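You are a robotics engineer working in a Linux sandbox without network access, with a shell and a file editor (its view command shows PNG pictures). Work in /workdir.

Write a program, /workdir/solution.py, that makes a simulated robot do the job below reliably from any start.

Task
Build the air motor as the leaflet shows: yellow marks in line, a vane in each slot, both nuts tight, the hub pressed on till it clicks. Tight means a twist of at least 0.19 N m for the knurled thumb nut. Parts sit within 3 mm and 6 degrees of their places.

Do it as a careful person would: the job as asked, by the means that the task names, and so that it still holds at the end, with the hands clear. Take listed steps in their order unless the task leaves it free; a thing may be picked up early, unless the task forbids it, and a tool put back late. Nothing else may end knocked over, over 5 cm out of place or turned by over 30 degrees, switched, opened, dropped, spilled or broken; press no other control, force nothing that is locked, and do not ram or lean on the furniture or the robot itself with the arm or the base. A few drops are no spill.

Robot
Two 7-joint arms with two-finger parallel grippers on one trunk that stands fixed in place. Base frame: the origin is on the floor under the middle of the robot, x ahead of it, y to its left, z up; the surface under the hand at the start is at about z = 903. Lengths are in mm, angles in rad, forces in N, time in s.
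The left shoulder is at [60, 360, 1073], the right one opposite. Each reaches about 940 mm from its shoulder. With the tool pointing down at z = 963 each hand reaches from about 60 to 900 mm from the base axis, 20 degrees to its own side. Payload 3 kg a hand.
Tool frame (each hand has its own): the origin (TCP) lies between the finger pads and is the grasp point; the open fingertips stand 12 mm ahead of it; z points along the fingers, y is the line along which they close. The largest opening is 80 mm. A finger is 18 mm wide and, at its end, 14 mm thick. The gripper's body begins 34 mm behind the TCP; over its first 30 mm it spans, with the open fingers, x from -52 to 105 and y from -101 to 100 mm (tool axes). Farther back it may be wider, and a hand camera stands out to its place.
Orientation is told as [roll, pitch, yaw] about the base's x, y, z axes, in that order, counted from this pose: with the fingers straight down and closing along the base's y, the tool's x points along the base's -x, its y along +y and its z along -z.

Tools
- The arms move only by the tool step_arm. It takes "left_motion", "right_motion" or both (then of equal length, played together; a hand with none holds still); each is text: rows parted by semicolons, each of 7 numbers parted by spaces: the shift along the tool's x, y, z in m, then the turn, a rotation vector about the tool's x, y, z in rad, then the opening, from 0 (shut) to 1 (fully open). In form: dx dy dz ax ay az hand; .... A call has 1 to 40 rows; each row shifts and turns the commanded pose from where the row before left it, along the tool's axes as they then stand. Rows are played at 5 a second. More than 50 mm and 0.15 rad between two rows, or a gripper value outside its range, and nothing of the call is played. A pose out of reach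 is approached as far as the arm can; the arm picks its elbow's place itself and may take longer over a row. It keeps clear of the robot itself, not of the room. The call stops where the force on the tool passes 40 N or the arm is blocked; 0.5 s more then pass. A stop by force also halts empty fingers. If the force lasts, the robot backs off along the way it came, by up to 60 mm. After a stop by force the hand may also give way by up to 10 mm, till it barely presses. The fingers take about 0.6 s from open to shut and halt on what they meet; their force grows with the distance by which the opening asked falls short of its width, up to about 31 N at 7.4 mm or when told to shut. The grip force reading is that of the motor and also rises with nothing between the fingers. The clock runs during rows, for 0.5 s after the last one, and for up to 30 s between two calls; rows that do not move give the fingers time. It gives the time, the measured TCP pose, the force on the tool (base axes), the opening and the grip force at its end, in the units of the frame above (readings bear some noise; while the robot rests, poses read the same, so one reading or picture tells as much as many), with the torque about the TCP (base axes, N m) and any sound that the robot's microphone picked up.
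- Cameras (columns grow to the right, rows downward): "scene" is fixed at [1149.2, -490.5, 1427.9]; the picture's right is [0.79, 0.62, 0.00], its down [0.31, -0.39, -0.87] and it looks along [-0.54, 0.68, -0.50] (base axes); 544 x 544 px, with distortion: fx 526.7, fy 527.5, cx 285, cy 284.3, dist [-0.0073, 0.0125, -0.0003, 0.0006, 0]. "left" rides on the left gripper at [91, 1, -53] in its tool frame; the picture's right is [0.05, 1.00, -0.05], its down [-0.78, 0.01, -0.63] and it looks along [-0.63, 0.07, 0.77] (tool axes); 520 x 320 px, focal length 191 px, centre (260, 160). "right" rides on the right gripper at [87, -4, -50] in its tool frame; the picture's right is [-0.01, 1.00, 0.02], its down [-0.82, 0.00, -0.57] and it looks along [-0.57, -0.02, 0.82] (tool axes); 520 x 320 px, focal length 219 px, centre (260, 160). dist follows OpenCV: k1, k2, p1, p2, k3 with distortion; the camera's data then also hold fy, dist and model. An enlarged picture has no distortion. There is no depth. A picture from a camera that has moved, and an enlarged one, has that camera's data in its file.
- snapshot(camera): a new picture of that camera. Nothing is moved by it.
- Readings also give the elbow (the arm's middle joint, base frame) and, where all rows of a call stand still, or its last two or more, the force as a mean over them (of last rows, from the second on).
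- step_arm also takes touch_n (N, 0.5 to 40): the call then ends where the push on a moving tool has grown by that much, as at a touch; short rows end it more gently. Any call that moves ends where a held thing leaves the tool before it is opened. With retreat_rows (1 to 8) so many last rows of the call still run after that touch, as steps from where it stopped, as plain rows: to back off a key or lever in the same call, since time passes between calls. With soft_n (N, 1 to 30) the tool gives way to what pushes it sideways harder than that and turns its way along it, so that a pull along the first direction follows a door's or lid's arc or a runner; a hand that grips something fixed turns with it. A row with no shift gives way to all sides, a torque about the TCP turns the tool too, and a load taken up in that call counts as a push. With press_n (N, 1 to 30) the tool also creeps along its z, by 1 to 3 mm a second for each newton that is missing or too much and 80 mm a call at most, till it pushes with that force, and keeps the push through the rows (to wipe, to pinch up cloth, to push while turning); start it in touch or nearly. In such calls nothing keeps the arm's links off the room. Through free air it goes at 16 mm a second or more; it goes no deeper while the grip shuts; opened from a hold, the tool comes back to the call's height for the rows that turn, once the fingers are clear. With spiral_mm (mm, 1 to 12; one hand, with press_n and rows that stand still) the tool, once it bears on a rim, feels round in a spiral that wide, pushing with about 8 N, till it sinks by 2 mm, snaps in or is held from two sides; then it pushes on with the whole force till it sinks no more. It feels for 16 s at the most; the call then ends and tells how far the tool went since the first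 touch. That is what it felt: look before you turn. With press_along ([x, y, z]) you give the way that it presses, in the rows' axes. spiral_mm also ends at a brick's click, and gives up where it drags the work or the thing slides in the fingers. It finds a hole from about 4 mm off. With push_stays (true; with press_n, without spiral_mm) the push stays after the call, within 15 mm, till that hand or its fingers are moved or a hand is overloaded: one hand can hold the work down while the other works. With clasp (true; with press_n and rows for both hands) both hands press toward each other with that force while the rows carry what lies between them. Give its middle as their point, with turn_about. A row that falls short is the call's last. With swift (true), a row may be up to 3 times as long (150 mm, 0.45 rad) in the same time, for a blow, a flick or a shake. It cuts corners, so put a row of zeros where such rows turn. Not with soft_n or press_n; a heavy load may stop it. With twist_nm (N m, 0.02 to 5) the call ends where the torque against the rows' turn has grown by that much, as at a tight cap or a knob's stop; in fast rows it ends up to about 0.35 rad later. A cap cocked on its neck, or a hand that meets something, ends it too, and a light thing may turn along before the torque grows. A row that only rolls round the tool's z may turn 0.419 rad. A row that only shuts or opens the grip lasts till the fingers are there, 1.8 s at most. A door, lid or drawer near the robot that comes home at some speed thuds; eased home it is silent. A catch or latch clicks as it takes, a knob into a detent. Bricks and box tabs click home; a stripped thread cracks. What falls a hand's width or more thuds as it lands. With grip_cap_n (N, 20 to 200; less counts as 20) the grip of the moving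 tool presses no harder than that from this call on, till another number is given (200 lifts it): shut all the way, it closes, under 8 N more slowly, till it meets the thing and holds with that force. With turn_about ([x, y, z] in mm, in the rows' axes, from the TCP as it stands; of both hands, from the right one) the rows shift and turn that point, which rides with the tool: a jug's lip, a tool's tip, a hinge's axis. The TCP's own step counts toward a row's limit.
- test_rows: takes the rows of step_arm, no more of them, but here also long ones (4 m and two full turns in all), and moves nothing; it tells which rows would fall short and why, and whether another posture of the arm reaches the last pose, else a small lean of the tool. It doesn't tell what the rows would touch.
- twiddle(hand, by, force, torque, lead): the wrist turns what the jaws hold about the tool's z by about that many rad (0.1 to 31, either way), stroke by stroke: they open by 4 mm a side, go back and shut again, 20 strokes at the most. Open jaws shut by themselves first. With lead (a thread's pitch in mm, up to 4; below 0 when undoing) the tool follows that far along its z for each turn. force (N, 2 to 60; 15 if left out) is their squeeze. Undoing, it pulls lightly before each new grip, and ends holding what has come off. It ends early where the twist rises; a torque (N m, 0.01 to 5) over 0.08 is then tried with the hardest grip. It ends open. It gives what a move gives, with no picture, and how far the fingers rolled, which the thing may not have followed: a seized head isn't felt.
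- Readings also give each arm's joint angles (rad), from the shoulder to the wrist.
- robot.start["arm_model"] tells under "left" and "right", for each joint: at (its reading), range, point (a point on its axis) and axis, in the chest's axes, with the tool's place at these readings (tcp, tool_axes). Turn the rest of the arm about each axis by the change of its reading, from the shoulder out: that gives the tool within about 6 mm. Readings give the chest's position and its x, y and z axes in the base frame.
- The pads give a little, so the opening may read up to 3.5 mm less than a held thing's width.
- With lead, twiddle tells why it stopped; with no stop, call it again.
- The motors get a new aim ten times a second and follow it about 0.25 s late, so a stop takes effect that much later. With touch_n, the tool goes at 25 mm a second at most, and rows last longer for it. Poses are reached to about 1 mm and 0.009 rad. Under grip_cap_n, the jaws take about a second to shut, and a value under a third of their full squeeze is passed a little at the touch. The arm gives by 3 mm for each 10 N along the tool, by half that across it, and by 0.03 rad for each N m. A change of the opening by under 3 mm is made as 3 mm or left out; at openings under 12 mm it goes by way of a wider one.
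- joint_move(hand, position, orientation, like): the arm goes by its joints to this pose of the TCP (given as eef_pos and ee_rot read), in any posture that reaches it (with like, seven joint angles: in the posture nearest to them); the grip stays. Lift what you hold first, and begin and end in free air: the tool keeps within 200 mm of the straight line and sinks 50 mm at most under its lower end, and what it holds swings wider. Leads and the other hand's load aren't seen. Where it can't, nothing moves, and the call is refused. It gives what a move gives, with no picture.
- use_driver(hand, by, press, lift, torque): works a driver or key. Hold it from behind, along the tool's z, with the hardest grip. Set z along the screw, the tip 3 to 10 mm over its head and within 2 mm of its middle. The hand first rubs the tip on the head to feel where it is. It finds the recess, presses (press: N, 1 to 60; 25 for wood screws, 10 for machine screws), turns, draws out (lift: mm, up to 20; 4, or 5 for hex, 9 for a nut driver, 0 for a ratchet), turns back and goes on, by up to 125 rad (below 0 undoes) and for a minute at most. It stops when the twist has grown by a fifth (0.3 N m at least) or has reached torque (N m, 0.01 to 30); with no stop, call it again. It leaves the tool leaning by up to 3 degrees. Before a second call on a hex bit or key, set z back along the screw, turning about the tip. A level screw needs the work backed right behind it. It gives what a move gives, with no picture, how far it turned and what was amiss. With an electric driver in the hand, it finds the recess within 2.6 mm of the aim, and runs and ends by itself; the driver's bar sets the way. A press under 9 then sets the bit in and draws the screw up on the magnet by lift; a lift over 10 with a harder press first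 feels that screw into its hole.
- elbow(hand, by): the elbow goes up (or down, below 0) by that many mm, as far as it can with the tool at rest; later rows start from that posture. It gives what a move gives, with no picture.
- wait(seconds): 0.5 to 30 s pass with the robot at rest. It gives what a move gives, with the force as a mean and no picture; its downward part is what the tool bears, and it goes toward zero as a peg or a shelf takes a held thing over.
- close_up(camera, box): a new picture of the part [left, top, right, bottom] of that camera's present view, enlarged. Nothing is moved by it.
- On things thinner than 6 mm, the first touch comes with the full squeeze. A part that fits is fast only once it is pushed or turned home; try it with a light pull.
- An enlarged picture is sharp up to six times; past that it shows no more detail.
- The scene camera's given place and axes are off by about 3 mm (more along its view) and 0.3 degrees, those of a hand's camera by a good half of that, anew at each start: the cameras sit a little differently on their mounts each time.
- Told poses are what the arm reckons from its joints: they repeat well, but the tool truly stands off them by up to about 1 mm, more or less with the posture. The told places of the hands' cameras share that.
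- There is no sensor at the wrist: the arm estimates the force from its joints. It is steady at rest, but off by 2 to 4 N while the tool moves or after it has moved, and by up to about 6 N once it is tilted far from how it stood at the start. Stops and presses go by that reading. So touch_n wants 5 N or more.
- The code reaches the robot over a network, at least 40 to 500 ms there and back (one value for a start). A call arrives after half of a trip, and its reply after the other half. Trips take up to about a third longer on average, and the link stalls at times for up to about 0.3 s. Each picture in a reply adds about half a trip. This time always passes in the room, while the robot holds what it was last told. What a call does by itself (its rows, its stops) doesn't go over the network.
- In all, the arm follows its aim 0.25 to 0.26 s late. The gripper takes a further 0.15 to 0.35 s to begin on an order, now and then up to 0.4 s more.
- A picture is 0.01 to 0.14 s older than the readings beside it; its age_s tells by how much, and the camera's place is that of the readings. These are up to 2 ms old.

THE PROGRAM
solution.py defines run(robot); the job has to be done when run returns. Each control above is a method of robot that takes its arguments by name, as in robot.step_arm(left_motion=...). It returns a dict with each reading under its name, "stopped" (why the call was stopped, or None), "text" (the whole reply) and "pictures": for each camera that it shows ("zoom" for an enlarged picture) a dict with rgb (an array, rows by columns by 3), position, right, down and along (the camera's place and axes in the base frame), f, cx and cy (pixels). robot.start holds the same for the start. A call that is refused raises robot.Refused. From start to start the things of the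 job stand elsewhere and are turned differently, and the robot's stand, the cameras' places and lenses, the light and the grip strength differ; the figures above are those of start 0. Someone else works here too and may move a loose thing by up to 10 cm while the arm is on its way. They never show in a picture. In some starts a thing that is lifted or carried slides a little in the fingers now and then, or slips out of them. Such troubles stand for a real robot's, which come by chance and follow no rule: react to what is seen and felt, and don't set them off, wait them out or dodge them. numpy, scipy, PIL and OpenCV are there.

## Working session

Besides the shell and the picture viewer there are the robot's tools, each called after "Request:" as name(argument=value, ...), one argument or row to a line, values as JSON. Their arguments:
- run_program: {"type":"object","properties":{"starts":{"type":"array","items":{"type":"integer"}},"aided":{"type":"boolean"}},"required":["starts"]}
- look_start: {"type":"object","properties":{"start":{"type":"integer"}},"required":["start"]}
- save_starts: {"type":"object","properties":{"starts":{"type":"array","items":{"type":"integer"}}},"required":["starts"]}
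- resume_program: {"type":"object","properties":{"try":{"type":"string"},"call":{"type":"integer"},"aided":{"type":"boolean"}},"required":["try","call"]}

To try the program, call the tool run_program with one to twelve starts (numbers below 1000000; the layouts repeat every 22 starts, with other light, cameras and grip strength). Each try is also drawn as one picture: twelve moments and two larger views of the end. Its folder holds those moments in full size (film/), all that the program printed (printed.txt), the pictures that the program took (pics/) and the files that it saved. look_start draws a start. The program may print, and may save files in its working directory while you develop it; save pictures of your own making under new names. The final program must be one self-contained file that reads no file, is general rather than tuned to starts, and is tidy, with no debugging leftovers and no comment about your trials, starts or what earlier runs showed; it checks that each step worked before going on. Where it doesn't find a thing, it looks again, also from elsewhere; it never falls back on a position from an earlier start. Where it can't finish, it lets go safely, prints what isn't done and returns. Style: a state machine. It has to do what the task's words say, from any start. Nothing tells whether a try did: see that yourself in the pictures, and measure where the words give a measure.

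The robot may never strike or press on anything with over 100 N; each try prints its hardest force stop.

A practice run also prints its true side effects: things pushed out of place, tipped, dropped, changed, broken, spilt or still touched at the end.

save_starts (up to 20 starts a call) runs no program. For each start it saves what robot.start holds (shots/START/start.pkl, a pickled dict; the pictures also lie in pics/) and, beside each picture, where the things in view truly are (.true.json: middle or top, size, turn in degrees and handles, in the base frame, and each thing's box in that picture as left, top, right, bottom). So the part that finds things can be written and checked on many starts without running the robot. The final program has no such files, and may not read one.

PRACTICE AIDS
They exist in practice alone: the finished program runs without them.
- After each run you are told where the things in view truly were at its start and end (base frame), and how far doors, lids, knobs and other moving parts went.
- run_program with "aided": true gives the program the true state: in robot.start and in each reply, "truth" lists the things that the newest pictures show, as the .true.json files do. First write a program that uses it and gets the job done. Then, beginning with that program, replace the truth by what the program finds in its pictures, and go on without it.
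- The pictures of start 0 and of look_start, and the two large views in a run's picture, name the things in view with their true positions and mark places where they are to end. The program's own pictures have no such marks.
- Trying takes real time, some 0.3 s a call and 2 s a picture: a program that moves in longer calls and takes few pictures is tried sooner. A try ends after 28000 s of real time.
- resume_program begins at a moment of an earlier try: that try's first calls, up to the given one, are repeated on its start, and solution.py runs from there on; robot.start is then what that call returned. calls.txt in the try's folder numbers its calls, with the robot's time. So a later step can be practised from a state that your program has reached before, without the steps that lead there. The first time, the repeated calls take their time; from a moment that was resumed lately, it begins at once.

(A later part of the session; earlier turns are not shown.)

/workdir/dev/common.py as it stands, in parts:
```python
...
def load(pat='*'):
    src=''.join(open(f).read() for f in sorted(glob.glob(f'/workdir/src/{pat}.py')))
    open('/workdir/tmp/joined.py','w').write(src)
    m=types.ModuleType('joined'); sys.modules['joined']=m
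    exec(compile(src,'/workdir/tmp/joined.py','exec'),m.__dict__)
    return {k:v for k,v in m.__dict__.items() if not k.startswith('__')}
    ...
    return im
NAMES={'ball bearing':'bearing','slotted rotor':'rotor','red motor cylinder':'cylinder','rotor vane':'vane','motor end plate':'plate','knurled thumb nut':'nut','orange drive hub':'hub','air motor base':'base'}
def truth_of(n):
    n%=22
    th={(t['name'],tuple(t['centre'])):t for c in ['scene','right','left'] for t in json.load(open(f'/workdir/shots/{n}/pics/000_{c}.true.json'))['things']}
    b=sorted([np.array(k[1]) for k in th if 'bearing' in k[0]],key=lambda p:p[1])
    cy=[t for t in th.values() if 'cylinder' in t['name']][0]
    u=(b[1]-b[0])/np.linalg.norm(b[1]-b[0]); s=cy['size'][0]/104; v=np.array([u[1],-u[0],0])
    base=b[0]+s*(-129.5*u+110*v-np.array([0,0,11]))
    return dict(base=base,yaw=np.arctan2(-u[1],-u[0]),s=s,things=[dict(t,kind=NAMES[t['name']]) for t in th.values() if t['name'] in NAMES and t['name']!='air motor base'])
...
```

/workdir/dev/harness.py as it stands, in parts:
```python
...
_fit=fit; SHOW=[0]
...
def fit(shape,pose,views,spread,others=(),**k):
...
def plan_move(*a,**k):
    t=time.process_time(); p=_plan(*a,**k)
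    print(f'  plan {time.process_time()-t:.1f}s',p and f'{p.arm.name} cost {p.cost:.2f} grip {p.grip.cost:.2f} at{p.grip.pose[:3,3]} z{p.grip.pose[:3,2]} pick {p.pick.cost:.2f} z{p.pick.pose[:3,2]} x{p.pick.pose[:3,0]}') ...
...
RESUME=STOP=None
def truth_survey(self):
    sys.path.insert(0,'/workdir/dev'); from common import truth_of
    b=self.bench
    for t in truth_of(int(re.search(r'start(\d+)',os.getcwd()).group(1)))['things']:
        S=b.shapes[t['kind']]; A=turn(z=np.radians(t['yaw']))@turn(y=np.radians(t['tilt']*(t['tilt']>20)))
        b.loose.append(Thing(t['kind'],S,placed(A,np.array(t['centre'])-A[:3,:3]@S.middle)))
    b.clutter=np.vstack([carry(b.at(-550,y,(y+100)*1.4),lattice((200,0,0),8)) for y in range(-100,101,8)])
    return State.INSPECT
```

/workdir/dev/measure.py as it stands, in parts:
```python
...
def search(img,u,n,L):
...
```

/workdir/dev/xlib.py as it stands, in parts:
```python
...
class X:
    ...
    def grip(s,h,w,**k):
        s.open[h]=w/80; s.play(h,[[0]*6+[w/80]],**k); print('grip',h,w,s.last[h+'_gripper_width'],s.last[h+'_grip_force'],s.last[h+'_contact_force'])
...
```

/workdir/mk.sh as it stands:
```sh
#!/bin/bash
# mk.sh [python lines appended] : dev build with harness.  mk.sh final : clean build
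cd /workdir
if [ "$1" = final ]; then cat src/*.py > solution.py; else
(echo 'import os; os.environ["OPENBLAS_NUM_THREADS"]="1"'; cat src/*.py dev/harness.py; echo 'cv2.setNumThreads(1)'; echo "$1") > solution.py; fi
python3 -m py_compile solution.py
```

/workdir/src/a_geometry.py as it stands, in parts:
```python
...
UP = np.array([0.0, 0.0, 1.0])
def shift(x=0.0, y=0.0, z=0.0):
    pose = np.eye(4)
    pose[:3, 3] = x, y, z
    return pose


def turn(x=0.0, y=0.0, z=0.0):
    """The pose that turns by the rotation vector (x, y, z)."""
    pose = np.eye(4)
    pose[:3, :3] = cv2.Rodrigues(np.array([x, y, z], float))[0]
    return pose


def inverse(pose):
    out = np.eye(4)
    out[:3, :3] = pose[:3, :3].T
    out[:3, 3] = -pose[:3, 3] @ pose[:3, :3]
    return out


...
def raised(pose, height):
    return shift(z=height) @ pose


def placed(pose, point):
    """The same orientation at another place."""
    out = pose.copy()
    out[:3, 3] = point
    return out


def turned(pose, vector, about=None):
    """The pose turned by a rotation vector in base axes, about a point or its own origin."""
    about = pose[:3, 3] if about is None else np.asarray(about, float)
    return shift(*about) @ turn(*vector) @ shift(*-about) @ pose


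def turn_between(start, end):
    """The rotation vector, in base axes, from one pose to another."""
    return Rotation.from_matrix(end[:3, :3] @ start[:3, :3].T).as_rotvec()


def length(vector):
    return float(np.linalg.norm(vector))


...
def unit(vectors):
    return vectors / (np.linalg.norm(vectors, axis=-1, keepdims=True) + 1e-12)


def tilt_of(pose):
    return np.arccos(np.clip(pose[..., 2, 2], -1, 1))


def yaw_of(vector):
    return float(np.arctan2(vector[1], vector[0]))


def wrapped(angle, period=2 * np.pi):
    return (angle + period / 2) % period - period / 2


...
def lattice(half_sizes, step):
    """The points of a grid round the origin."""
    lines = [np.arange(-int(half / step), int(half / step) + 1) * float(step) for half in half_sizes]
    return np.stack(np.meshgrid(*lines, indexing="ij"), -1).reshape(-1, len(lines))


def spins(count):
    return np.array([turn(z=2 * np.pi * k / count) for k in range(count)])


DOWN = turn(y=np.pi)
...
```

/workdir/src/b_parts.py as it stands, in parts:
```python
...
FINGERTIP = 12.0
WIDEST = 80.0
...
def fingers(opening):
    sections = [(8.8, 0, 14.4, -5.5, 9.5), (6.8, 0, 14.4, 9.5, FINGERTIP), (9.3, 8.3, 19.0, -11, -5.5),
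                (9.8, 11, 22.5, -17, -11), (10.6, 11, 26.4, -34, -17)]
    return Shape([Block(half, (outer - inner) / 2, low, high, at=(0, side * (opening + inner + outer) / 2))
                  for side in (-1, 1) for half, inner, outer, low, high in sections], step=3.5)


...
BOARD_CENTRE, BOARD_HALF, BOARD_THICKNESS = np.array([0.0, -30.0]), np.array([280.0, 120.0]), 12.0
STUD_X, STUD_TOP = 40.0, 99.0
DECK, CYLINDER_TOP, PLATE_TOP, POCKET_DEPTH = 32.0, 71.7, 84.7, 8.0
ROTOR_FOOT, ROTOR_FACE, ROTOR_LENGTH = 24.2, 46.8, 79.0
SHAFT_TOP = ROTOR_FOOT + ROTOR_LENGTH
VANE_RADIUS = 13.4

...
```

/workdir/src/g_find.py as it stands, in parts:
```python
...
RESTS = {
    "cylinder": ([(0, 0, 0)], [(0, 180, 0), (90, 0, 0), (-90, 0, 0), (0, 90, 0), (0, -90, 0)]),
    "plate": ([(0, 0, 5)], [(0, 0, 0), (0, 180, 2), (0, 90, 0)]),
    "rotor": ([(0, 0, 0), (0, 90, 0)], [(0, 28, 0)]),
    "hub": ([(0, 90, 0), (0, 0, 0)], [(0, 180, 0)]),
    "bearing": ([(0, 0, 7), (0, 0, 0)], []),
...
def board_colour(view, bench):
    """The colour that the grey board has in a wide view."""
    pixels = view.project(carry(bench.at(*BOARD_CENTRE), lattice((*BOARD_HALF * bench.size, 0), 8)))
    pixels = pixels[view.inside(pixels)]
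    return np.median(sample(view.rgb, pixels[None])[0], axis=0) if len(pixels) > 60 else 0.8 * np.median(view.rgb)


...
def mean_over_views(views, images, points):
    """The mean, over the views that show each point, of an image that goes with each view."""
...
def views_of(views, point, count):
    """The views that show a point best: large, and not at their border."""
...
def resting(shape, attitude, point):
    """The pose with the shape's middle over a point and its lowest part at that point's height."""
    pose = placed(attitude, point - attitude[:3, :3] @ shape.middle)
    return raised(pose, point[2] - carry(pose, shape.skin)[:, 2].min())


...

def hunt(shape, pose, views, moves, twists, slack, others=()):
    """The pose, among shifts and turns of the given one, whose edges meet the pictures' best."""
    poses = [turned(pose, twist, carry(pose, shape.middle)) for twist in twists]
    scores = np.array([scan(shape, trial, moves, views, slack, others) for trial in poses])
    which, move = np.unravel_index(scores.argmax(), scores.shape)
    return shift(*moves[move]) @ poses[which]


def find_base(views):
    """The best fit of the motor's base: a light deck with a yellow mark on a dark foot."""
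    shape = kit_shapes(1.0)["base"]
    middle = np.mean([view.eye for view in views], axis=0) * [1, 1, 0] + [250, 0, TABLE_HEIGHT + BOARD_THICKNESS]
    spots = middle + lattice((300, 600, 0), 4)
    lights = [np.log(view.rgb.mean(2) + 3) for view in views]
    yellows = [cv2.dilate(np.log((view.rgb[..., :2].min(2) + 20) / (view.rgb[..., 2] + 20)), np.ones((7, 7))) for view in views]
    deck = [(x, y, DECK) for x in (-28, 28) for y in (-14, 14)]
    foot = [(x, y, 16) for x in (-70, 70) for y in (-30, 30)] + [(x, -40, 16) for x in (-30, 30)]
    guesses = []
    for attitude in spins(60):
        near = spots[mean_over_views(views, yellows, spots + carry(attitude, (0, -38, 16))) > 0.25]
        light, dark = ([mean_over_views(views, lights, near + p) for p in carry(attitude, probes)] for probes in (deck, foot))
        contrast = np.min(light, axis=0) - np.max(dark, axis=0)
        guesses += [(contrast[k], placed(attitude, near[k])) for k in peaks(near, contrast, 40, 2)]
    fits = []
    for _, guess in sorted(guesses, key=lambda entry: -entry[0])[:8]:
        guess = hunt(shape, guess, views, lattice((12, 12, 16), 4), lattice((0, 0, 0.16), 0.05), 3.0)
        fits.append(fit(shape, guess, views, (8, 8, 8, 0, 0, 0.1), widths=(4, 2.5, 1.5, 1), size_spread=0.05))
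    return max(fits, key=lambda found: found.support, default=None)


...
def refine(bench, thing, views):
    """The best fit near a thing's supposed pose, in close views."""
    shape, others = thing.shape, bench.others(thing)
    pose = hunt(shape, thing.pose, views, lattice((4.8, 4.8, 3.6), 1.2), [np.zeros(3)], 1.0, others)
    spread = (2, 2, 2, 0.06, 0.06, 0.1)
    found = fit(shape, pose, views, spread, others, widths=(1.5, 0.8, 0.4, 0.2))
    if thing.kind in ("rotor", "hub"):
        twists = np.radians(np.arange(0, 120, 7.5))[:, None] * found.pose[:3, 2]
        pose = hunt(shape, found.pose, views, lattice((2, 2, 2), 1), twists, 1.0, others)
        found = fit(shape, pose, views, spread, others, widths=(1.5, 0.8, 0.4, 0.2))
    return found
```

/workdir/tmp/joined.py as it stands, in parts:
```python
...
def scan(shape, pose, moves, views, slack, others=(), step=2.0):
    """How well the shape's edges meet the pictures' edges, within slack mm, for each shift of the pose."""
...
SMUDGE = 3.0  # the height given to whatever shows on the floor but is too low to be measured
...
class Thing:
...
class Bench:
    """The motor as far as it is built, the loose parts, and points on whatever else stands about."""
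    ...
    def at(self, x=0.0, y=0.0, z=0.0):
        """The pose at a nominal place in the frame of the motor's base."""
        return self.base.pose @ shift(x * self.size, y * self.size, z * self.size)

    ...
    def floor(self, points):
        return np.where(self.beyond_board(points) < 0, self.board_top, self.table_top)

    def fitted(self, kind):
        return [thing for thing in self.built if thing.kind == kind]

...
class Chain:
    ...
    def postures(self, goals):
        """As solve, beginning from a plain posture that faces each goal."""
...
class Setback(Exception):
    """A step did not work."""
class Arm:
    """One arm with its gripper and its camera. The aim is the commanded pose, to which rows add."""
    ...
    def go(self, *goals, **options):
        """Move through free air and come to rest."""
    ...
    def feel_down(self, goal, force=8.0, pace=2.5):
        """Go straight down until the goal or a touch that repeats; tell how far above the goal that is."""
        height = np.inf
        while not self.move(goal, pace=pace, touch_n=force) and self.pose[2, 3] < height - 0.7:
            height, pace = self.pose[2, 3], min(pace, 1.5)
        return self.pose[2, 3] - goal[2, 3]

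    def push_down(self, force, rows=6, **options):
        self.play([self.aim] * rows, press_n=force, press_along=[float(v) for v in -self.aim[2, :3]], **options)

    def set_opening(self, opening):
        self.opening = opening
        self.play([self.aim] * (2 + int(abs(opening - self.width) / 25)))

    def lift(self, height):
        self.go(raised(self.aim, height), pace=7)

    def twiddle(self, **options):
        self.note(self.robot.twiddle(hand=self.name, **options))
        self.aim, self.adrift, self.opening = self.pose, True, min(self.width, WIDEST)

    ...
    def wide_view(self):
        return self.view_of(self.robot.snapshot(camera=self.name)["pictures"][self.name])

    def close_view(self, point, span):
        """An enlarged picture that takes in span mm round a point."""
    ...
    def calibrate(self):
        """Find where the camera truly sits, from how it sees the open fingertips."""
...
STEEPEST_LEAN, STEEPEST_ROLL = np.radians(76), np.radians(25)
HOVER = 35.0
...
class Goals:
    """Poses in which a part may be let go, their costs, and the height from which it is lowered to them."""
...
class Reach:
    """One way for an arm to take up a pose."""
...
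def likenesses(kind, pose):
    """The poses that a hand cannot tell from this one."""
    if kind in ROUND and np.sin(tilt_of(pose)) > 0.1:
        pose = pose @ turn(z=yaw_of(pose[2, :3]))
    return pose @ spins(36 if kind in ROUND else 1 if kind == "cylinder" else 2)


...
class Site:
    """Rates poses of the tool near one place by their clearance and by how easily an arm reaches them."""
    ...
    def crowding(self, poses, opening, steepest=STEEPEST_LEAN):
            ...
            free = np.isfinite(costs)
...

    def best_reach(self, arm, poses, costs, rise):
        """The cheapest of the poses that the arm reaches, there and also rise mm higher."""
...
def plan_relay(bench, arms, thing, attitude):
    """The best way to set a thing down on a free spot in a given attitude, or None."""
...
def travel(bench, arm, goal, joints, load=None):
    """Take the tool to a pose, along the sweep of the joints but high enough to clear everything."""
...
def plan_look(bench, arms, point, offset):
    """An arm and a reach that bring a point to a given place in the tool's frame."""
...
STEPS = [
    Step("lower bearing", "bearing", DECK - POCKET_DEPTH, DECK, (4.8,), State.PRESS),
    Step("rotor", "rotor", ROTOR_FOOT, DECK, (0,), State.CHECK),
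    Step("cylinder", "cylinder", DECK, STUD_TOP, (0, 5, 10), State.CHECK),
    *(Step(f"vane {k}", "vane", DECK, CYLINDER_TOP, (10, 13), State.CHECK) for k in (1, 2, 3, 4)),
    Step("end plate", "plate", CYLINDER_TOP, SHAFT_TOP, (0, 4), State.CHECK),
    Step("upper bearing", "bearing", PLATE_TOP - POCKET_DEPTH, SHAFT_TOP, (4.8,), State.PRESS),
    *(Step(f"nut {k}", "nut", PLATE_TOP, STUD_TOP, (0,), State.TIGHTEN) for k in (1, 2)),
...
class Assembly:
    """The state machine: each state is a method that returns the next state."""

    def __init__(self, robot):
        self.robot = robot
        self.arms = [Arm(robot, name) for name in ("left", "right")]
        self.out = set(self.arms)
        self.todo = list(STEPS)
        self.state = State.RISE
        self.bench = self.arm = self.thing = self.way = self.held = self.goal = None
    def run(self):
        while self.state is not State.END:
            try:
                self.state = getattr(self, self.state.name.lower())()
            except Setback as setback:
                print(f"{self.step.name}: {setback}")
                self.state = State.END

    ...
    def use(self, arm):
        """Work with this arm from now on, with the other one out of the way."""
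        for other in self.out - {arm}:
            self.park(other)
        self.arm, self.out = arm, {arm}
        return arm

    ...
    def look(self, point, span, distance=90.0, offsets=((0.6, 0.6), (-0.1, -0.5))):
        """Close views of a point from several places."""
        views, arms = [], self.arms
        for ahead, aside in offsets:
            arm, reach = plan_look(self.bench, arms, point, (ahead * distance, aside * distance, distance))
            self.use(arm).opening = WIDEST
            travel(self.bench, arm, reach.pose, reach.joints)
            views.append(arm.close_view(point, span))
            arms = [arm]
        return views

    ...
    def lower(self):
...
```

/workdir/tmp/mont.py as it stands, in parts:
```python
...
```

```bash
cd /workdir && cat > src/h_states.py <<'E'


# ---------------------------------------------------------------- the job


class State(Enum):
    RISE = auto()
    FIND_BASE = auto()
    SURVEY = auto()
    INSPECT = auto()
    SEARCH = auto()
    PLAN = auto()
    TURN_ROTOR = auto()
    GRASP = auto()
    CARRY = auto()
    SET_DOWN = auto()
    INSERT = auto()
    PRESS = auto()
    TIGHTEN = auto()
    CHECK = auto()
    RECOVER = auto()
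    WITHDRAW = auto()
    END = auto()


@dataclass
class Step:
    """One part of the leaflet. Heights are nominal ones above the board."""
    name: str
    kind: str
    seat: float
    entry: float  # the part is brought in above this height
    short: tuple  # how far above its seat it may be let go, the better ones first
    leeway: float  # how much higher still it may stop and yet have entered
    straddle: int  # the opening with which the fingertips press on it
    then: State


STEPS = [
    Step("lower bearing", "bearing", DECK - POCKET_DEPTH, DECK, (4.8, 6.5), 2.5, 16, State.PRESS),
    Step("rotor", "rotor", ROTOR_FOOT, DECK, (0,), 1.5, 0, State.CHECK),
    Step("cylinder", "cylinder", DECK, SHAFT_TOP, (0, 5, 10), 3.0, 40, State.CHECK),
    *(Step(f"vane {k}", "vane", DECK, SHAFT_TOP, (10, 13, 18), 5.0, 0, State.CHECK) for k in (1, 2, 3, 4)),
    Step("end plate", "plate", CYLINDER_TOP, SHAFT_TOP, (0, 4), 3.0, 30, State.CHECK),
    Step("upper bearing", "bearing", PLATE_TOP - POCKET_DEPTH, SHAFT_TOP, (4.8, 8), 6.0, 17, State.PRESS),
    *(Step(f"nut {k}", "nut", PLATE_TOP, SHAFT_TOP, (0,), 13.0, 0, State.TIGHTEN) for k in (1, 2)),
    Step("hub", "hub", PLATE_TOP, SHAFT_TOP, (0,), 17.0, 0, State.PRESS),
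]
SETBACKS = 3


class Assembly:
    """The state machine: each state is a method that returns the next state."""

    def __init__(self, robot):
        self.robot = robot
        self.arms = [Arm(robot, name) for name in ("left", "right")]
        self.out = set(self.arms)
        self.todo = list(STEPS)
        self.state, self.retry, self.setbacks = State.RISE, State.RISE, 0
        self.bench = self.arm = self.thing = self.way = self.held = self.goal = None

    def run(self):
        while self.state is not State.END:
            try:
                self.state = getattr(self, self.state.name.lower())()
            except (Setback, self.robot.Refused) as setback:
                print(f"{self.step.name}: {setback}")
                self.setbacks += 1
                self.state = State.RECOVER if self.setbacks <= SETBACKS else State.END

    @property
    def step(self):
        return self.todo[0]

    def use(self, arm):
        """Work with this arm from now on, with the other one out of the way."""
        for other in self.out - {arm}:
            self.park(other)
        self.arm, self.out = arm, {arm}
        return arm

    def park(self, arm):
        pose = shift(400, 450 * arm.side, 1290) @ DOWN
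        travel(self.bench, arm, pose, arm.chain.postures([pose])[0][0])

    def look(self, point, span, distance=90.0, offsets=((0.6, 0.6), (-0.1, -0.5))):
        """Close views of a point from several places."""
        views, arms = [], self.arms
        for ahead, aside in offsets:
            arm, reach = plan_look(self.bench, arms, point, (ahead * distance, aside * distance, distance))
            self.use(arm).opening = WIDEST
            travel(self.bench, arm, reach.pose, reach.joints)
            views.append(arm.close_view(point, span))
            arms = [arm]
        return views

    def hover_over(self, pose, depth, opening):
        """Bring a hand, as upright as can be, over a place on the motor; return its pose at the place itself."""
        leans = np.radians([0, 4, -4, 8, -8, 12, -12, 16, -16])
        tools = np.vstack([pose @ spins(36) @ DOWN @ turn(y=lean) @ shift(z=-depth) for lean in leans])
        site = Site(self.bench, pose[:3, 3], self.thing)
        costs = site.crowding(raised(tools, 3), opening) + 3 * np.abs(leans).repeat(36)
        arm, reach = min(((arm, site.best_reach(arm, tools, costs + 0.2 * (arm is not self.arm), HOVER))
                          for arm in self.arms), key=lambda way: way[1].cost)
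        if np.isinf(reach.cost):
            raise Setback("no hand can be brought over it")
        self.use(arm).opening = opening
        travel(self.bench, arm, raised(reach.pose, HOVER), reach.joints)
        return reach.pose

    def rise(self):
        for arm in self.arms:
            arm.go(raised(arm.aim, max(1290 - arm.pose[2, 3], 0)), shift(520, 190 * arm.side, 1290) @ DOWN)
            arm.calibrate()
        return State.FIND_BASE

    def find_base(self):
        found = find_base([arm.wide_view() for arm in self.arms])
        self.bench = Bench(found.pose, found.size)
        views = self.look(self.bench.at(z=40)[:3, 3], 150, 130, ((0.5, 0.8), (-0.3, 0), (0.5, -0.8)))
        base = self.bench.base
        poses = twisted(base.shape, base.pose, lattice((0, 0, 0.03), 0.015))
        pose = hunt(base.shape, poses, views, lattice((6, 6, 9), 1.5), 1.5)
        found = fit(base.shape, pose, views, (4, 4, 4, 0, 0, 0.05), widths=(2, 1, 0.5, 0.3, 0.2), size_spread=0.03)
        self.bench = Bench(found.pose, found.size * self.bench.size)
        return State.SURVEY

    def survey(self):
        bench, tiles, pairs = self.bench, [], []
        for k, x in enumerate(self.arm.side * np.array([-300, -150, 0, 150, 300])):
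            eye = bench.at(x, -170 + 50 * (k % 2), 400) @ turn(z=np.pi / 2) @ DOWN @ turn(y=0.2)
            arm = self.use(self.arms[int(eye[1, 3] < 0)])
            eye = eye @ shift(*-arm.mount[:3, 3])
            poses = [shift(*back * unit(arm.chain.shoulder - eye[:3, 3]) * [1, 1, 0]) @ eye for back in range(0, 300, 20)]
            joints, reached = arm.chain.postures(poses)
            travel(bench, arm, poses[reached.argmax()], joints[reached.argmax()])
            wide = arm.wide_view()
            tiles.append(arm.close_view(bench.at(0.85 * x, 80)[:3, 3], 230))
            arm.go(shift(-35, 35 * np.sign(-x or 1)) @ arm.aim)
            pairs.append((wide, arm.wide_view()))
            tiles.append(arm.close_view(bench.at(0.85 * x, -115)[:3, 3], 290))
        return self.take_stock(tiles, pairs)

    def inspect(self):
        bench = self.bench
        self.retry = State.INSPECT
        self.thing = thing = next(thing for thing in bench.loose if thing.kind == self.step.kind)
        views = self.look(thing.middle, 2 * thing.shape.reach + 25)
        found = refine(bench, thing, views)
        if found.support < 0.5:
            raise Setback("it is not where it was")
        thing.pose = found.pose
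        return State.PLAN

    def seats(self):
        """The free places of the present part, each with a cost. Vanes have most room far from the mark."""
        bench, step = self.bench, self.step
        if step.kind == "vane":
            first = yaw_of(bench.fitted("rotor")[0].pose[:3, 0]) - yaw_of(bench.base.pose[:3, 0])
            seats = [(bench.at(z=step.seat) @ turn(z=angle) @ shift((VANE_RADIUS + np.sin(angle)) * bench.size),
                      1 - np.sin(angle)) for angle in first + np.arange(4) * np.pi / 2]
        else:
            seats = [(bench.at(x, 0, step.seat), 0) for x in ((-STUD_X, STUD_X) if step.kind == "nut" else (0,))]
        return [(seat, cost) for seat, cost in seats
                if all(length((seat - thing.pose)[:2, 3]) > 8 or abs((seat - thing.pose)[2, 3]) > 30
                       for thing in bench.fitted(step.kind))]

    def goals(self):
        step = self.step
        ways = [(raised(pose, short), cost + 0.1 * (short - step.short[0]))
                for seat, cost in self.seats() if cost < CRAMPED
                for pose in likenesses(step.kind, seat) for short in step.short]
        poses, costs = map(np.array, zip(*ways))
        rise = (step.entry - step.seat) * self.bench.size - step.short[0] + 10
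        return Goals(poses, costs, rise, np.radians(17) if step.kind in ("nut", "hub") else STEEPEST_LEAN)

    def plan(self):
        bench, thing = self.bench, self.thing
        if min(cost for _, cost in self.seats()) > CRAMPED:
            return State.TURN_ROTOR
        self.way, self.relay = plan_move(bench, self.arms, thing, self.goals()), False
        for attitude in attitudes_of(thing.kind):
            if not self.way:
                self.way, self.relay = plan_relay(bench, self.arms, thing, attitude), True
        if not self.way:
            raise Setback("no hand can take it to its place")
        return State.GRASP

    def turn_rotor(self):
        """Turn the rotor by its shaft till the empty slots face away from the mark."""
        bench, vane = self.bench, self.thing
        self.thing = rotor = bench.fitted("rotor")[0]
        empty = sorted(self.seats(), key=lambda entry: entry[1])[:2]
        angle = wrapped(yaw_of(bench.base.pose[:3, 1]) - yaw_of(1.1 * empty[0][0][:3, 0] + empty[-1][0][:3, 0]))
        tool = self.hover_over(bench.at(z=SHAFT_TOP - 10), 0, 22)
        arm = self.arm
        arm.feel_down(tool, pace=4)
        arm.twiddle(by=-angle, force=10)
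        arm.lift(HOVER + 10)
        self.spin_rotor(angle)
        self.sight_rotor()
        self.thing = vane
        return State.PLAN

    def spin_rotor(self, angle):
        for thing in self.bench.fitted("rotor") + self.bench.fitted("vane"):
            thing.pose = turned(thing.pose, angle * UP, self.bench.base.pose[:3, 3])

    def sight_rotor(self):
        """See how the slots stand now; return the change that makes the rotor fit this picture."""
        bench = self.bench
        rotor = bench.fitted("rotor")[0]
        view = self.arm.close_view(bench.at(z=CYLINDER_TOP + 8)[:3, 3], 70)
        others, before = bench.others(rotor), rotor.pose
        poses = twisted(rotor.shape, before, lattice((0, 0, 0.78), 0.052))
        pose = hunt(rotor.shape, poses, [view], lattice((1.7, 1.7, 0), 0.8), 0.8, others)
        found = fit(rotor.shape, pose, [view], (0.7, 0.7, 0.2, 0.004, 0.004, 0.05), others)
        self.spin_rotor(turn_between(before, found.pose)[2])
        return found.pose @ inverse(before)

    def grasp(self):
        bench, thing, way = self.bench, self.thing, self.way
        arm = self.use(way.arm)
        arm.opening = way.grip.opening
        travel(bench, arm, raised(way.pick.pose, HOVER), way.pick.joints)
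        view = arm.close_view(thing.middle, 2 * thing.shape.reach + 15)
        found = fit(thing.shape, thing.pose, [view], (0.5, 0.5, 0.15, 0.005, 0.005, 0.01), bench.others(thing))
        if found.support < 0.45:
            raise Setback("it is not where it was")
        tool, thing.pose = found.pose @ inverse(thing.pose) @ way.pick.pose, found.pose
        if arm.feel_down(tool) > 3:
            raise Setback("the fingers met something on their way down")
        arm.set_opening(0)
        self.held = inverse(arm.pose) @ thing.pose
        self.check_grip()
        arm.lift(HOVER + 40 * (thing.kind == "rotor" and tilt_of(thing.pose) > 0.3))
        self.measure_held(way.held)
        return State.CARRY

    def check_grip(self):
        if not -min(4, 0.6 * self.way.grip.width) < self.arm.width - self.way.grip.width < 3:
            self.held = None
            raise Setback("it is not between the fingers")

    def measure_held(self, *guesses):
        """See how the part sits between the fingers."""
        self.check_grip()
        arm, thing, depth = self.arm, self.thing, self.way.grip.depth
        shape, others, guesses = thing.shape, self.bench.others(thing), [*guesses, self.held]
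        views = [arm.close_view(carry(arm.pose @ guesses[0], shape.middle), 2.2 * shape.reach + 15)]
        poses = [arm.pose @ shift(z=depth) @ turn(y=swing) @ shift(z=-depth) @ guess
                 for guess in guesses for swing in np.radians(np.arange(-36, 37, 4))]
        slid = hunt(shape, poses, views, lattice((6, 0, 9), 1.2) @ arm.pose[:3, :3].T, 1.0, others)
        fits = [fit(shape, pose, views, (1.0, 0.4, 0.5, 0.04, 0.05, 0.02), others, axes=arm.pose)
                for pose in (slid, *arm.pose @ guesses)]
        found = max(fits, key=lambda entry: entry.support - 0.05 * (entry is fits[0]))
        if found.support < 0.45:
            raise Setback("it sits badly between the fingers")
        thing.pose, self.held = found.pose, inverse(arm.pose) @ found.pose

    def carry(self):
        bench, arm, thing = self.bench, self.arm, self.thing
        goals = self.way.goals
        site = Site(bench, goals.poses[0, :3, 3], thing)
        reach = Reach(np.inf)
        for extra in (0, 2, 5, 10):
            tools = raised(goals.poses, extra) @ inverse(self.held)
            costs = site.crowding(tools, self.way.grip.release, goals.steepest + 0.1) + goals.costs + 0.3 * extra
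            trial = site.best_reach(arm, tools, costs, goals.rise - extra)
            if trial.cost < reach.cost:
                reach, self.goal, rise = trial, trial.pose @ self.held, goals.rise - extra
        if np.isinf(reach.cost):
            raise Setback("as it is held, it cannot be brought to its place")
        travel(bench, arm, raised(reach.pose, rise), reach.joints, thing)
        self.measure_held()
        return State.SET_DOWN if self.relay else State.INSERT

    def let_go(self):
        arm = self.arm
        self.thing.pose, self.held = arm.pose @ self.held, None
        arm.set_opening(self.way.grip.release)
        arm.lift(HOVER + 10)

    def set_down(self):
        self.arm.feel_down(raised(self.goal @ inverse(self.held), -0.5))
        self.let_go()
        self.thing.pose = settled(self.bench, self.thing)
        return State.INSPECT

    def sight_motor(self):
        """The small change that makes the motor fit a picture taken from here."""
        bench = self.bench
        top = [thing for thing in bench.built if thing.kind in ("base", "cylinder", "plate")][-1]
        view = self.arm.close_view(top.middle, 120)
        found = fit(top.shape, top.pose, [view], (0.6, 0.6, 0.2, 0, 0, 0.004), bench.others(top))
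        return found.pose @ inverse(top.pose) if found.support > 0.4 else np.eye(4)

    def insert(self):
        arm, step = self.arm, self.step
        goal = (self.sight_rotor() if step.kind == "vane" else self.sight_motor()) @ self.goal
        tool = goal @ inverse(self.held)
        arm.go(raised(tool, arm.aim[2, 3] - tool[2, 3] - 3), pace=3)
        left = arm.feel_down(tool)
        print("LEFT", step.name, left)
        if left > step.leeway:
            arm.push_down(10, spiral_mm=3)
            left = arm.pose[2, 3] - tool[2, 3]
            if left > step.leeway:
                left = arm.feel_down(raised(arm.aim, -left))
            print("LEFT", step.name, left)
        if left > step.leeway:
            raise Setback("it did not go in")
        self.retry = State.CHECK
        if step.kind != "nut":
            self.let_go()
        self.thing.pose = placed(goal, [*goal[:2, 3], self.bench.at(z=step.seat)[2, 3]])
        return step.then

    def press(self):
        thing = self.thing
        tool = self.hover_over(raised(thing.pose, thing.shape.height), FINGERTIP, self.step.straddle)
        arm = self.arm
        arm.feel_down(tool, pace=3)
        print("TOUCHED", arm.pose[2, 3] - tool[2, 3])
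        arm.move(raised(tool, -12), pace=1, touch_n=30)
        print("PRESSED", arm.pose[2, 3] - tool[2, 3])
        arm.lift(HOVER + 10)
        return State.CHECK

    def tighten(self):
        arm = self.arm
        for _ in range(5):
            arm.twiddle(by=31, lead=1.0, torque=0.3)
            print("TWIDDLE", arm.pose[2, 3] - self.thing.pose[2, 3], arm.reply["stopped"])
            arm.close_view(self.thing.middle, 60)
            if arm.reply["stopped"]:
                break
        self.held = None
        arm.lift(HOVER + 10)
        return State.CHECK

    def check(self):
        bench, thing = self.bench, self.thing
        shape, others = thing.shape, bench.others(thing)
        views = [self.arm.close_view(carry(thing.pose, shape.height * UP), 2 * shape.reach + 30)]
        poses = twisted(shape, thing.pose, lattice((0, 0, 1.05 * (thing.kind in ("rotor", "hub"))), 0.08))
        pose = hunt(shape, poses, views, lattice((1, 1, 10), 1) + 8 * UP, 1.0, others)
        found = fit(shape, pose, views, (0.5, 0.5, 1, 0.02, 0.02, 0.05), others)
        print("CHECK", self.step.name, found.support, (found.pose - thing.pose)[:3, 3], np.degrees(tilt_of(found.pose)))
        if thing.kind == "rotor":
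            thing.pose = turned(thing.pose, turn_between(thing.pose, found.pose) * UP)
        bench.loose.remove(thing)
        bench.built.append(thing)
        self.todo.pop(0)
        self.setbacks = 0
        return State.INSPECT if self.todo else State.WITHDRAW

    def recover(self):
        arm = self.arm
        if self.held is not None:
            self.thing.pose = arm.pose @ self.held
            travel(self.bench, arm, raised(self.way.pick.pose, HOVER), self.way.pick.joints, self.thing)
            arm.feel_down(self.way.pick.pose)
            self.let_go()
        return self.retry

    def withdraw(self):
        for arm in self.out:
            self.park(arm)
        return State.END


def run(robot):
    Assembly(robot).run()
E
python3 - <<'E'
p='/workdir/src/g_find.py'; s=open(p).read()
a=s.index('def hunt('); b=s.index('def find_base')
s=s[:a]+'''def twisted(shape, pose, twists):
    return [turned(pose, twist, carry(pose, shape.middle)) for twist in twists]


def hunt(shape, poses, views, moves, slack, others=()):
    """Among the shifts of the given poses, the one whose edges meet the pictures' best."""
    scores = np.array([scan(shape, pose, moves, views, slack, others) for pose in poses])
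    which, move = np.unravel_index(scores.argmax(), scores.shape)
    return shift(*moves[move]) @ poses[which]


def attitudes_of(kind):
    """The ways in which a part can lie, the upright one first."""
    angles = sorted({rest[:2] for rests in RESTS[kind] for rest in rests}, key=lambda pair: (np.hypot(*pair), pair))
    return [turn(*np.radians(pair)) for pair in angles]


def settled(bench, thing):
    """The pose into which a thing that was let go will have tipped."""
    up = max((attitude[2, :3] for attitude in attitudes_of(thing.kind)), key=lambda axis: axis @ thing.pose[2, :3])
    pose = turned(thing.pose, np.cross(thing.pose[:3, :3] @ up, UP) * (up[2] > 0.9))
    return resting(thing.shape, pose, np.r_[carry(pose, thing.shape.middle)[:2], bench.floor(thing.middle)])


def smudges(bench, views):
    """Points of the board on which the views show something."""
    points = carry(bench.at(*BOARD_CENTRE), lattice((*BOARD_HALF * bench.size - 6, 0), 3))
    busy = [cv2.dilate((view.tensor[..., 0] + view.tensor[..., 2] > 12).astype(np.float32), np.ones((7, 7))) for view in views]
    return points[mean_over_views(views, busy, points) > 0.7] + SMUDGE * UP


'''+s[b:]
s=s.replace("guess = hunt(shape, guess, views, lattice((12, 12, 16), 4), lattice((0, 0, 0.16), 0.05), 3.0)","guess = hunt(shape, twisted(shape, guess, lattice((0, 0, 0.16), 0.05)), views, lattice((12, 12, 16), 4), 3.0)")
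s=s.replace("hunt(shape, thing.pose, views, lattice((4.8, 4.8, 3.6), 1.2), [np.zeros(3)], 1.0, others)","hunt(shape, [thing.pose], views, lattice((7.3, 7.3, 3.7), 1.2), 1.0, others)")
s=s.replace("hunt(shape, found.pose, views, lattice((2, 2, 2), 1), twists, 1.0, others)","hunt(shape, twisted(shape, found.pose, twists), views, lattice((2, 2, 2), 1), 1.0, others)")
open(p,'w').write(s)
p='/workdir/src/b_parts.py'; s=open(p).read()
s=s.replace("VANE_RADIUS = 13.4","VANE_RADIUS = 14.7\nCRAMPED = 0.85")
open(p,'w').write(s)
p='/workdir/dev/harness.py'; s=open(p).read()
a=s.index('def truth_survey')
s=s[:a]+'''def truth_stock(self,tiles,pairs):
    sys.path.insert(0,'/workdir/dev'); from common import truth_of
    b=self.bench
    greys=np.median([board_colour(v,b) for v in tiles[1::2]],axis=0)
    for v in tiles: v.grey=greys
    for t in truth_of(START)['things']:
        S=b.shapes[t['kind']]; A=turn(z=np.radians(t['yaw'])); c=np.array(t['centre'])
        pose=placed(A,c-A[:3,:3]@S.middle)
        if t['tilt']>4:
            poses=[shift(*c)@q@turn(y=np.radians(t['tilt']))@inverse(q)@A@shift(*-S.middle) for q in spins(24)]
            vs=views_of(tiles,c,3)
            pose=max((_fit(S,q,vs,(1.5,1.5,1,.1,.1,.15),widths=(1.5,.8,.4,.3)) for q in poses),key=lambda f:f.support).pose
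        b.loose.append(Thing(t['kind'],S,pose))
    b.clutter=np.vstack([smudges(b,tiles)]+[carry(b.at(-550,y,(y+100)*1.4),lattice((200,0,0),8)) for y in range(-100,101,8)])
    return State.INSPECT
START=int(re.search(r'start(\\d+)',os.getcwd()+'start0').group(1))
'''
open(p,'w').write(s)
E
cat > dev/plantest.py <<'E'
from common import *
G=load('*'); globals().update(G)
rng=np.random.default_rng(int(os.environ.get('SEED',0)))
class R: pass
for n in (map(int,sys.argv[1:]) if sys.argv[1:] else range(22)):
    T=truth_of(n); r=R(); r.start=pickle.load(open(f'/workdir/shots/{n}/start.pkl','rb'))
    job=Assembly(r); b=job.bench=Bench(shift(*T['base'])@turn(z=T['yaw']),T['s'])
    b.clutter=carry(b.at(-55,-105,3),lattice((155,10,0),4))
    for t in T['things']:
        S=b.shapes[t['kind']]; yaw=np.radians(t['yaw']) if t['tilt']<20 else rng.uniform(0,6.28)
        A=turn(z=yaw)@turn(y=np.radians(t['tilt']))
        b.loose.append(Thing(t['kind'],S,placed(A,np.array(t['centre'])-A[:3,:3]@S.middle)))
    out=[];t0=time.time()
    while job.todo:
        st=job.step; th=next(t for t in b.loose if t.kind==st.kind); job.thing=th; o=[]
        for k in range(4):
            try:
                if job.plan() is State.TURN_ROTOR:
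                    e=sorted(job.seats(),key=lambda e:e[1])[:2]
                    job.spin_rotor(wrapped(yaw_of(b.base.pose[:3,1])-yaw_of(1.1*e[0][0][:3,0]+e[-1][0][:3,0]))); o.append('T'); continue
            except Setback: o.append('NONE'); break
            p=job.way; o.append(f"{p.arm.name[0]}{p.cost:.1f}/{180-np.degrees(tilt_of(p.pick.pose)):.0f}")
            if not job.relay: break
            site=Site(b,p.goals.poses[0,:3,3],th); tools=p.goals.poses@inverse(p.held)
            re=site.best_reach(p.arm,tools,site.crowding(raised(tools,1),p.grip.release)+p.goals.costs,20)
            if re.pose is None: o.append('BAD'); break
            th.pose=p.goals.poses[re.index]; th.pose=settled(b,th)
        out.append(st.kind[:3]+':'+'>'.join(o))
        th.pose=min(job.seats(),key=lambda s:s[1])[0]; b.loose.remove(th)
        if st.kind=='rotor': th.pose=th.pose@turn(z=.7)
        b.built.append(th)
        job.todo.pop(0)
    print(n,' '.join(out),f'{time.time()-t0:.0f}s',flush=True)
E
cd dev; (python3 plantest.py 0 1 2 3 4 5 6 7 8 9 10 > ../tmp/p1.txt 2>&1 &  python3 plantest.py 11 12 13 14 15 16 17 18 19 20 21 > ../tmp/p2.txt 2>&1; wait); cat ../tmp/p1.txt ../tmp/p2.txt
```

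```text
0 bea:r0.6/0 rot:l1.5/10 cyl:l0.3/0 van:l1.5/0 van:l5.2/24 van:T>l5.1/18 van:r4.4/22 pla:r0.2/7 bea:l0.1/0 nut:r0.1/0 nut:r0.8/0 hub:l3.3/22>l0.1/0 6s
1 bea:r0.7/0 rot:r0.3/8 cyl:r0.9/8 van:r1.6/0 van:r3.8/0 van:T>r2.8/8 van:r3.7/15 pla:r0.1/0 bea:r0.1/0 nut:r0.1/0 nut:r0.1/0 hub:r4.3/15>r0.1/0 7s
2 bea:r0.6/0 rot:r1.8/27>r0.6/8 cyl:l0.3/0 van:r1.6/0 van:r4.2/8 van:T>r3.7/16 van:l3.5/8 pla:r0.1/0 bea:r0.1/0 nut:r0.1/0 nut:r0.4/0 hub:r3.1/30>r0.1/0 17s
3 bea:l0.7/0 rot:l0.1/0 cyl:l0.3/0 van:l1.5/0 van:l4.5/17 van:T>l3.6/16 van:l2.9/0 pla:NONE bea:l0.1/0 nut:l0.1/0 nut:l0.7/15 hub:NONE 22s
4 bea:r1.0/0 rot:r0.3/8 cyl:l0.1/0>l1.3/15 van:r3.3/17 van:l4.2/16 van:T>l2.6/16 van:r3.6/15 pla:r0.4/1 bea:l0.7/8 nut:r0.2/0 nut:l5.2/38>r0.2/0 hub:r3.1/37>r0.3/7 9s
5 bea:r0.7/0 rot:r0.1/0 cyl:NONE van:r1.5/0 van:r3.8/0 van:T>r6.8/27 van:r5.3/19 pla:r0.2/6 bea:r0.1/0 nut:r0.1/0 nut:r2.9/14>r0.1/0 hub:r4.5/15>r0.1/0 13s
6 bea:r0.8/0 rot:r0.2/0 cyl:r0.5/0 van:r1.3/0 van:r4.0/0 van:T>r3.5/18 van:r3.7/15 pla:r0.1/0 bea:r0.3/0 nut:r2.2/12>r3.8/52 nut:r0.7/0 hub:r5.0/18>r0.1/0 11s
7 bea:r0.7/0 rot:r0.1/0 cyl:r2.5/19 van:r1.6/0 van:r3.8/0 van:T>r1.7/0 van:r3.6/15 pla:r0.2/0 bea:r0.1/0 nut:r0.1/0 nut:NONE hub:r3.3/37>r0.1/0 25s
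8 bea:r0.8/0 rot:r0.1/0 cyl:r0.9/8 van:r1.4/0 van:r3.4/0 van:T>r2.3/4 van:r1.9/0 pla:r0.1/0 bea:r0.3/0 nut:r4.3/12>BAD nut:r0.9/15 hub:l4.2/18>r0.1/0 17s
9 bea:l0.8/0 rot:l0.1/0 cyl:l0.5/0 van:l1.8/0 van:l4.7/19 van:T>l3.6/16 van:l3.2/0 pla:l1.2/8 bea:l0.3/0 nut:l1.7/16 nut:l0.1/0 hub:l0.9/15>l3.1/30>l0.1/0 12s
10 bea:r0.8/0 rot:r0.1/0 cyl:l1.2/15 van:r1.5/0 van:r3.1/0 van:T>r1.8/0 van:r3.6/15 pla:r0.1/0 bea:r0.3/0 nut:r0.1/0 nut:r0.1/0 hub:r3.7/22>r0.1/0 8s
11 bea:l0.8/0 rot:l0.1/0 cyl:l0.4/0 van:l1.3/0 van:r5.0/19 van:T>l1.5/0 van:r3.7/15 pla:r0.3/8 bea:l0.3/0 nut:r4.9/18>l0.1/0 nut:r0.1/0 hub:r3.1/37>l0.1/0 8s
12 bea:r0.8/0 rot:r0.4/8 cyl:r1.3/8>r0.5/0 van:r1.8/0 van:r5.6/22 van:T>r1.8/0 van:r3.4/0 pla:r0.1/0 bea:r0.3/0 nut:r0.1/0 nut:r1.6/33 hub:NONE 21s
13 bea:l1.6/8 rot:l0.3/8 cyl:l1.2/15 van:l4.4/22 van:l4.8/23 van:T>r6.2/27 van:r4.6/23 pla:r7.2/53 bea:l0.7/8 nut:l0.3/8 nut:r0.7/15 hub:l1.8/12>l3.1/55 17s
14 bea:l0.6/0 rot:l0.1/0 cyl:l0.3/0 van:l1.6/0 van:l4.8/22 van:T>l1.6/0 van:r3.7/15 pla:r0.2/0 bea:l0.1/0 nut:l2.8/12>r4.2/52 nut:l3.3/30 hub:r3.2/30>l0.1/0 14s
15 bea:r0.7/0 rot:r0.3/0 cyl:r2.5/22 van:r1.3/0 van:r5.2/16 van:T>r1.7/0 van:r3.6/15 pla:r0.2/0 bea:r0.1/0 nut:r0.1/0 nut:r0.1/0 hub:NONE 18s
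16 bea:r0.8/0 rot:NONE cyl:r1.3/15 van:r1.5/0 van:r4.0/0 van:T>r1.8/0 van:r3.0/0 pla:r0.2/7 bea:r0.3/0 nut:r0.5/8 nut:r0.4/0 hub:NONE 24s
17 bea:r0.8/0 rot:r0.3/8 cyl:l1.2/11>r0.7/8 van:r1.3/0 van:r4.7/17 van:T>r2.2/4 van:r3.7/15 pla:r0.1/0 bea:r0.3/0 nut:r0.1/0 nut:r2.2/4>r0.1/0 hub:r3.1/37>r0.1/0 9s
18 bea:r0.8/0 rot:r0.1/0 cyl:r1.5/8 van:r1.5/0 van:r3.8/8 van:T>r2.7/8 van:r3.7/15 pla:r0.2/7 bea:r0.3/0 nut:r1.8/10 nut:r0.1/0 hub:r3.2/39>r0.1/0 4s
19 bea:l0.8/0 rot:l0.1/0 cyl:l0.5/0 van:l3.7/12 van:l5.0/14 van:T>l1.8/0 van:l3.8/15 pla:l1.3/15 bea:l0.3/0 nut:l0.1/0 nut:r0.7/15 hub:NONE 21s
20 bea:l0.8/0 rot:l0.1/0 cyl:l0.5/0 van:l3.6/16 van:l4.2/16 van:T>l3.6/14 van:l3.6/8 pla:r1.2/15 bea:l0.3/0 nut:r0.3/8 nut:r0.3/8 hub:r3.1/37>l0.5/7 5s
21 bea:l0.8/0 rot:l0.3/8 cyl:l0.5/0 van:l1.4/0 van:l3.8/15 van:T>l2.2/8 van:l5.1/16 pla:r0.5/7 bea:l0.3/0 nut:r2.7/11 nut:r0.1/0 hub:NONE 21s
```

```bash
cd /workdir && python3 - <<'E'
p='/workdir/src/h_states.py'; s=open(p).read()
s=s.replace('''        empty = sorted(self.seats(), key=lambda entry: entry[1])[:2]
        angle = wrapped(yaw_of(bench.base.pose[:3, 1]) - yaw_of(1.1 * empty[0][0][:3, 0] + empty[-1][0][:3, 0]))
''','''        slot = min(self.seats(), key=lambda entry: entry[1])[0]
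        angle = wrapped(yaw_of(bench.base.pose[:3, 1]) - yaw_of(slot[:3, 0]))
''').replace("till the empty slots face away","till an empty slot faces away")
open(p,'w').write(s)
p='/workdir/src/b_parts.py'; s=open(p).read()
s=s.replace("CRAMPED = 0.85","CRAMPED = 0.15"); open(p,'w').write(s)
p='/workdir/dev/plantest.py'; s=open(p).read()
s=s.replace("[:2]\n","[:1]\n").replace("turn(z=.7)","turn(z=.1)"); open(p,'w').write(s)
E
./mk.sh "Assembly.take_stock=truth_stock
SETBACKS=1
_lg=Assembly.let_go
def lg(self):
    if self.step.kind=='hub' and self.state is State.INSERT and START%2==0:
        a=self.arm; a.move(raised(a.aim,-30),pace=1,touch_n=30); print('HUB',(a.pose@self.held)[2,3]-self.bench.at(z=PLATE_TOP)[2,3])
    _lg(self)
Assembly.let_go=lg
STOP=('inspect','rotor')"
```

```text
(no output)
```

Request:
run_program(
  starts=[1],
  aided=true,
)

```text
start 1: the program ran to its end; ended at 107 s after 68 calls; force stops 0; side effects: none; picture: runs/015_start1/film.png
truly, at the start (base frame, mm): ball bearing middle [630.0, -93.0, 915.0], turned -101.0 degrees; ball bearing middle [643.0, -27.0, 915.0], turned -101.0 degrees; slotted rotor middle [804.0, -77.0, 942.0], turned 20.0 degrees; red motor cylinder middle [793.0, -8.0, 924.0], turned 24.0 degrees; rotor vane middle [594.0, -153.0, 923.0], turned 79.0 degrees; rotor vane middle [595.0, -181.0, 923.0], turned 72.0 degrees; rotor vane middle [602.0, -236.0, 923.0], turned 79.0 degrees; rotor vane middle [571.0, -293.0, 923.0], turned 92.0 degrees; motor end plate middle [697.0, -422.0, 918.0], turned -101.0 degrees; knurled thumb nut middle [588.0, -444.0, 912.0], turned -173.0 degrees; knurled thumb nut middle [544.0, -408.0, 912.0], turned -28.0 degrees; orange drive hub middle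 [743.0, -119.0, 915.0], turned -143.0 degrees; motor leaflet middle [777.0, 297.0, 1026.0], turned -101.0 degrees; vice jaw middle [465.0, -635.0, 962.0], slid to 0.0 (shut 0.0, open 80.0); vice screw bar middle [391.0, -621.0, 939.0], turned to 0.0 degrees (shut 0.0, open 200.0); pipe plug middle [882.0, 51.0, 899.0], turned -43.0 degrees
truly, at the end (base frame, mm): ball bearing middle [710.0, -235.0, 931.0], turned -100.0 degrees; ball bearing middle [643.0, -27.0, 915.0], turned -101.0 degrees; slotted rotor middle [804.0, -77.0, 942.0], turned 20.0 degrees; red motor cylinder middle [793.0, -8.0, 924.0], turned 24.0 degrees; rotor vane middle [594.0, -153.0, 923.0], turned 79.0 degrees; rotor vane middle [595.0, -180.0, 923.0], turned 72.0 degrees; rotor vane middle [602.0, -236.0, 923.0], turned 79.0 degrees; rotor vane middle [571.0, -293.0, 923.0], turned 92.0 degrees; motor end plate middle [697.0, -422.0, 918.0], turned -101.0 degrees; knurled thumb nut middle [588.0, -444.0, 912.0], turned -173.0 degrees; knurled thumb nut middle [544.0, -408.0, 912.0], turned -28.0 degrees; orange drive hub middle [745.0, -121.0, 915.0], turned -55.0 degrees; air motor base middle [709.0, -235.0, 952.0], turned -101.0 degrees; motor kit board middle [681.0, -229.0, 904.0], turned -101.0 degrees; short air tube middle [904.0, -258.0, 899.0], turned 73.0 degrees; open-ended two-port block middle [926.0, -185.0, 906.0], turned -97.0 degrees
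truly, parts that move: vice jaw slides from 0 (shut) to 80 (open) mm: 0 at the start, 0 to 0 on the way, 0 at the end; vice screw bar turns from 0 (shut) to 200 (open) degrees: 0 at the start, 0 to 0 on the way, 0 at the end
todo 11 calls 68 cpu 10 MB 179
```

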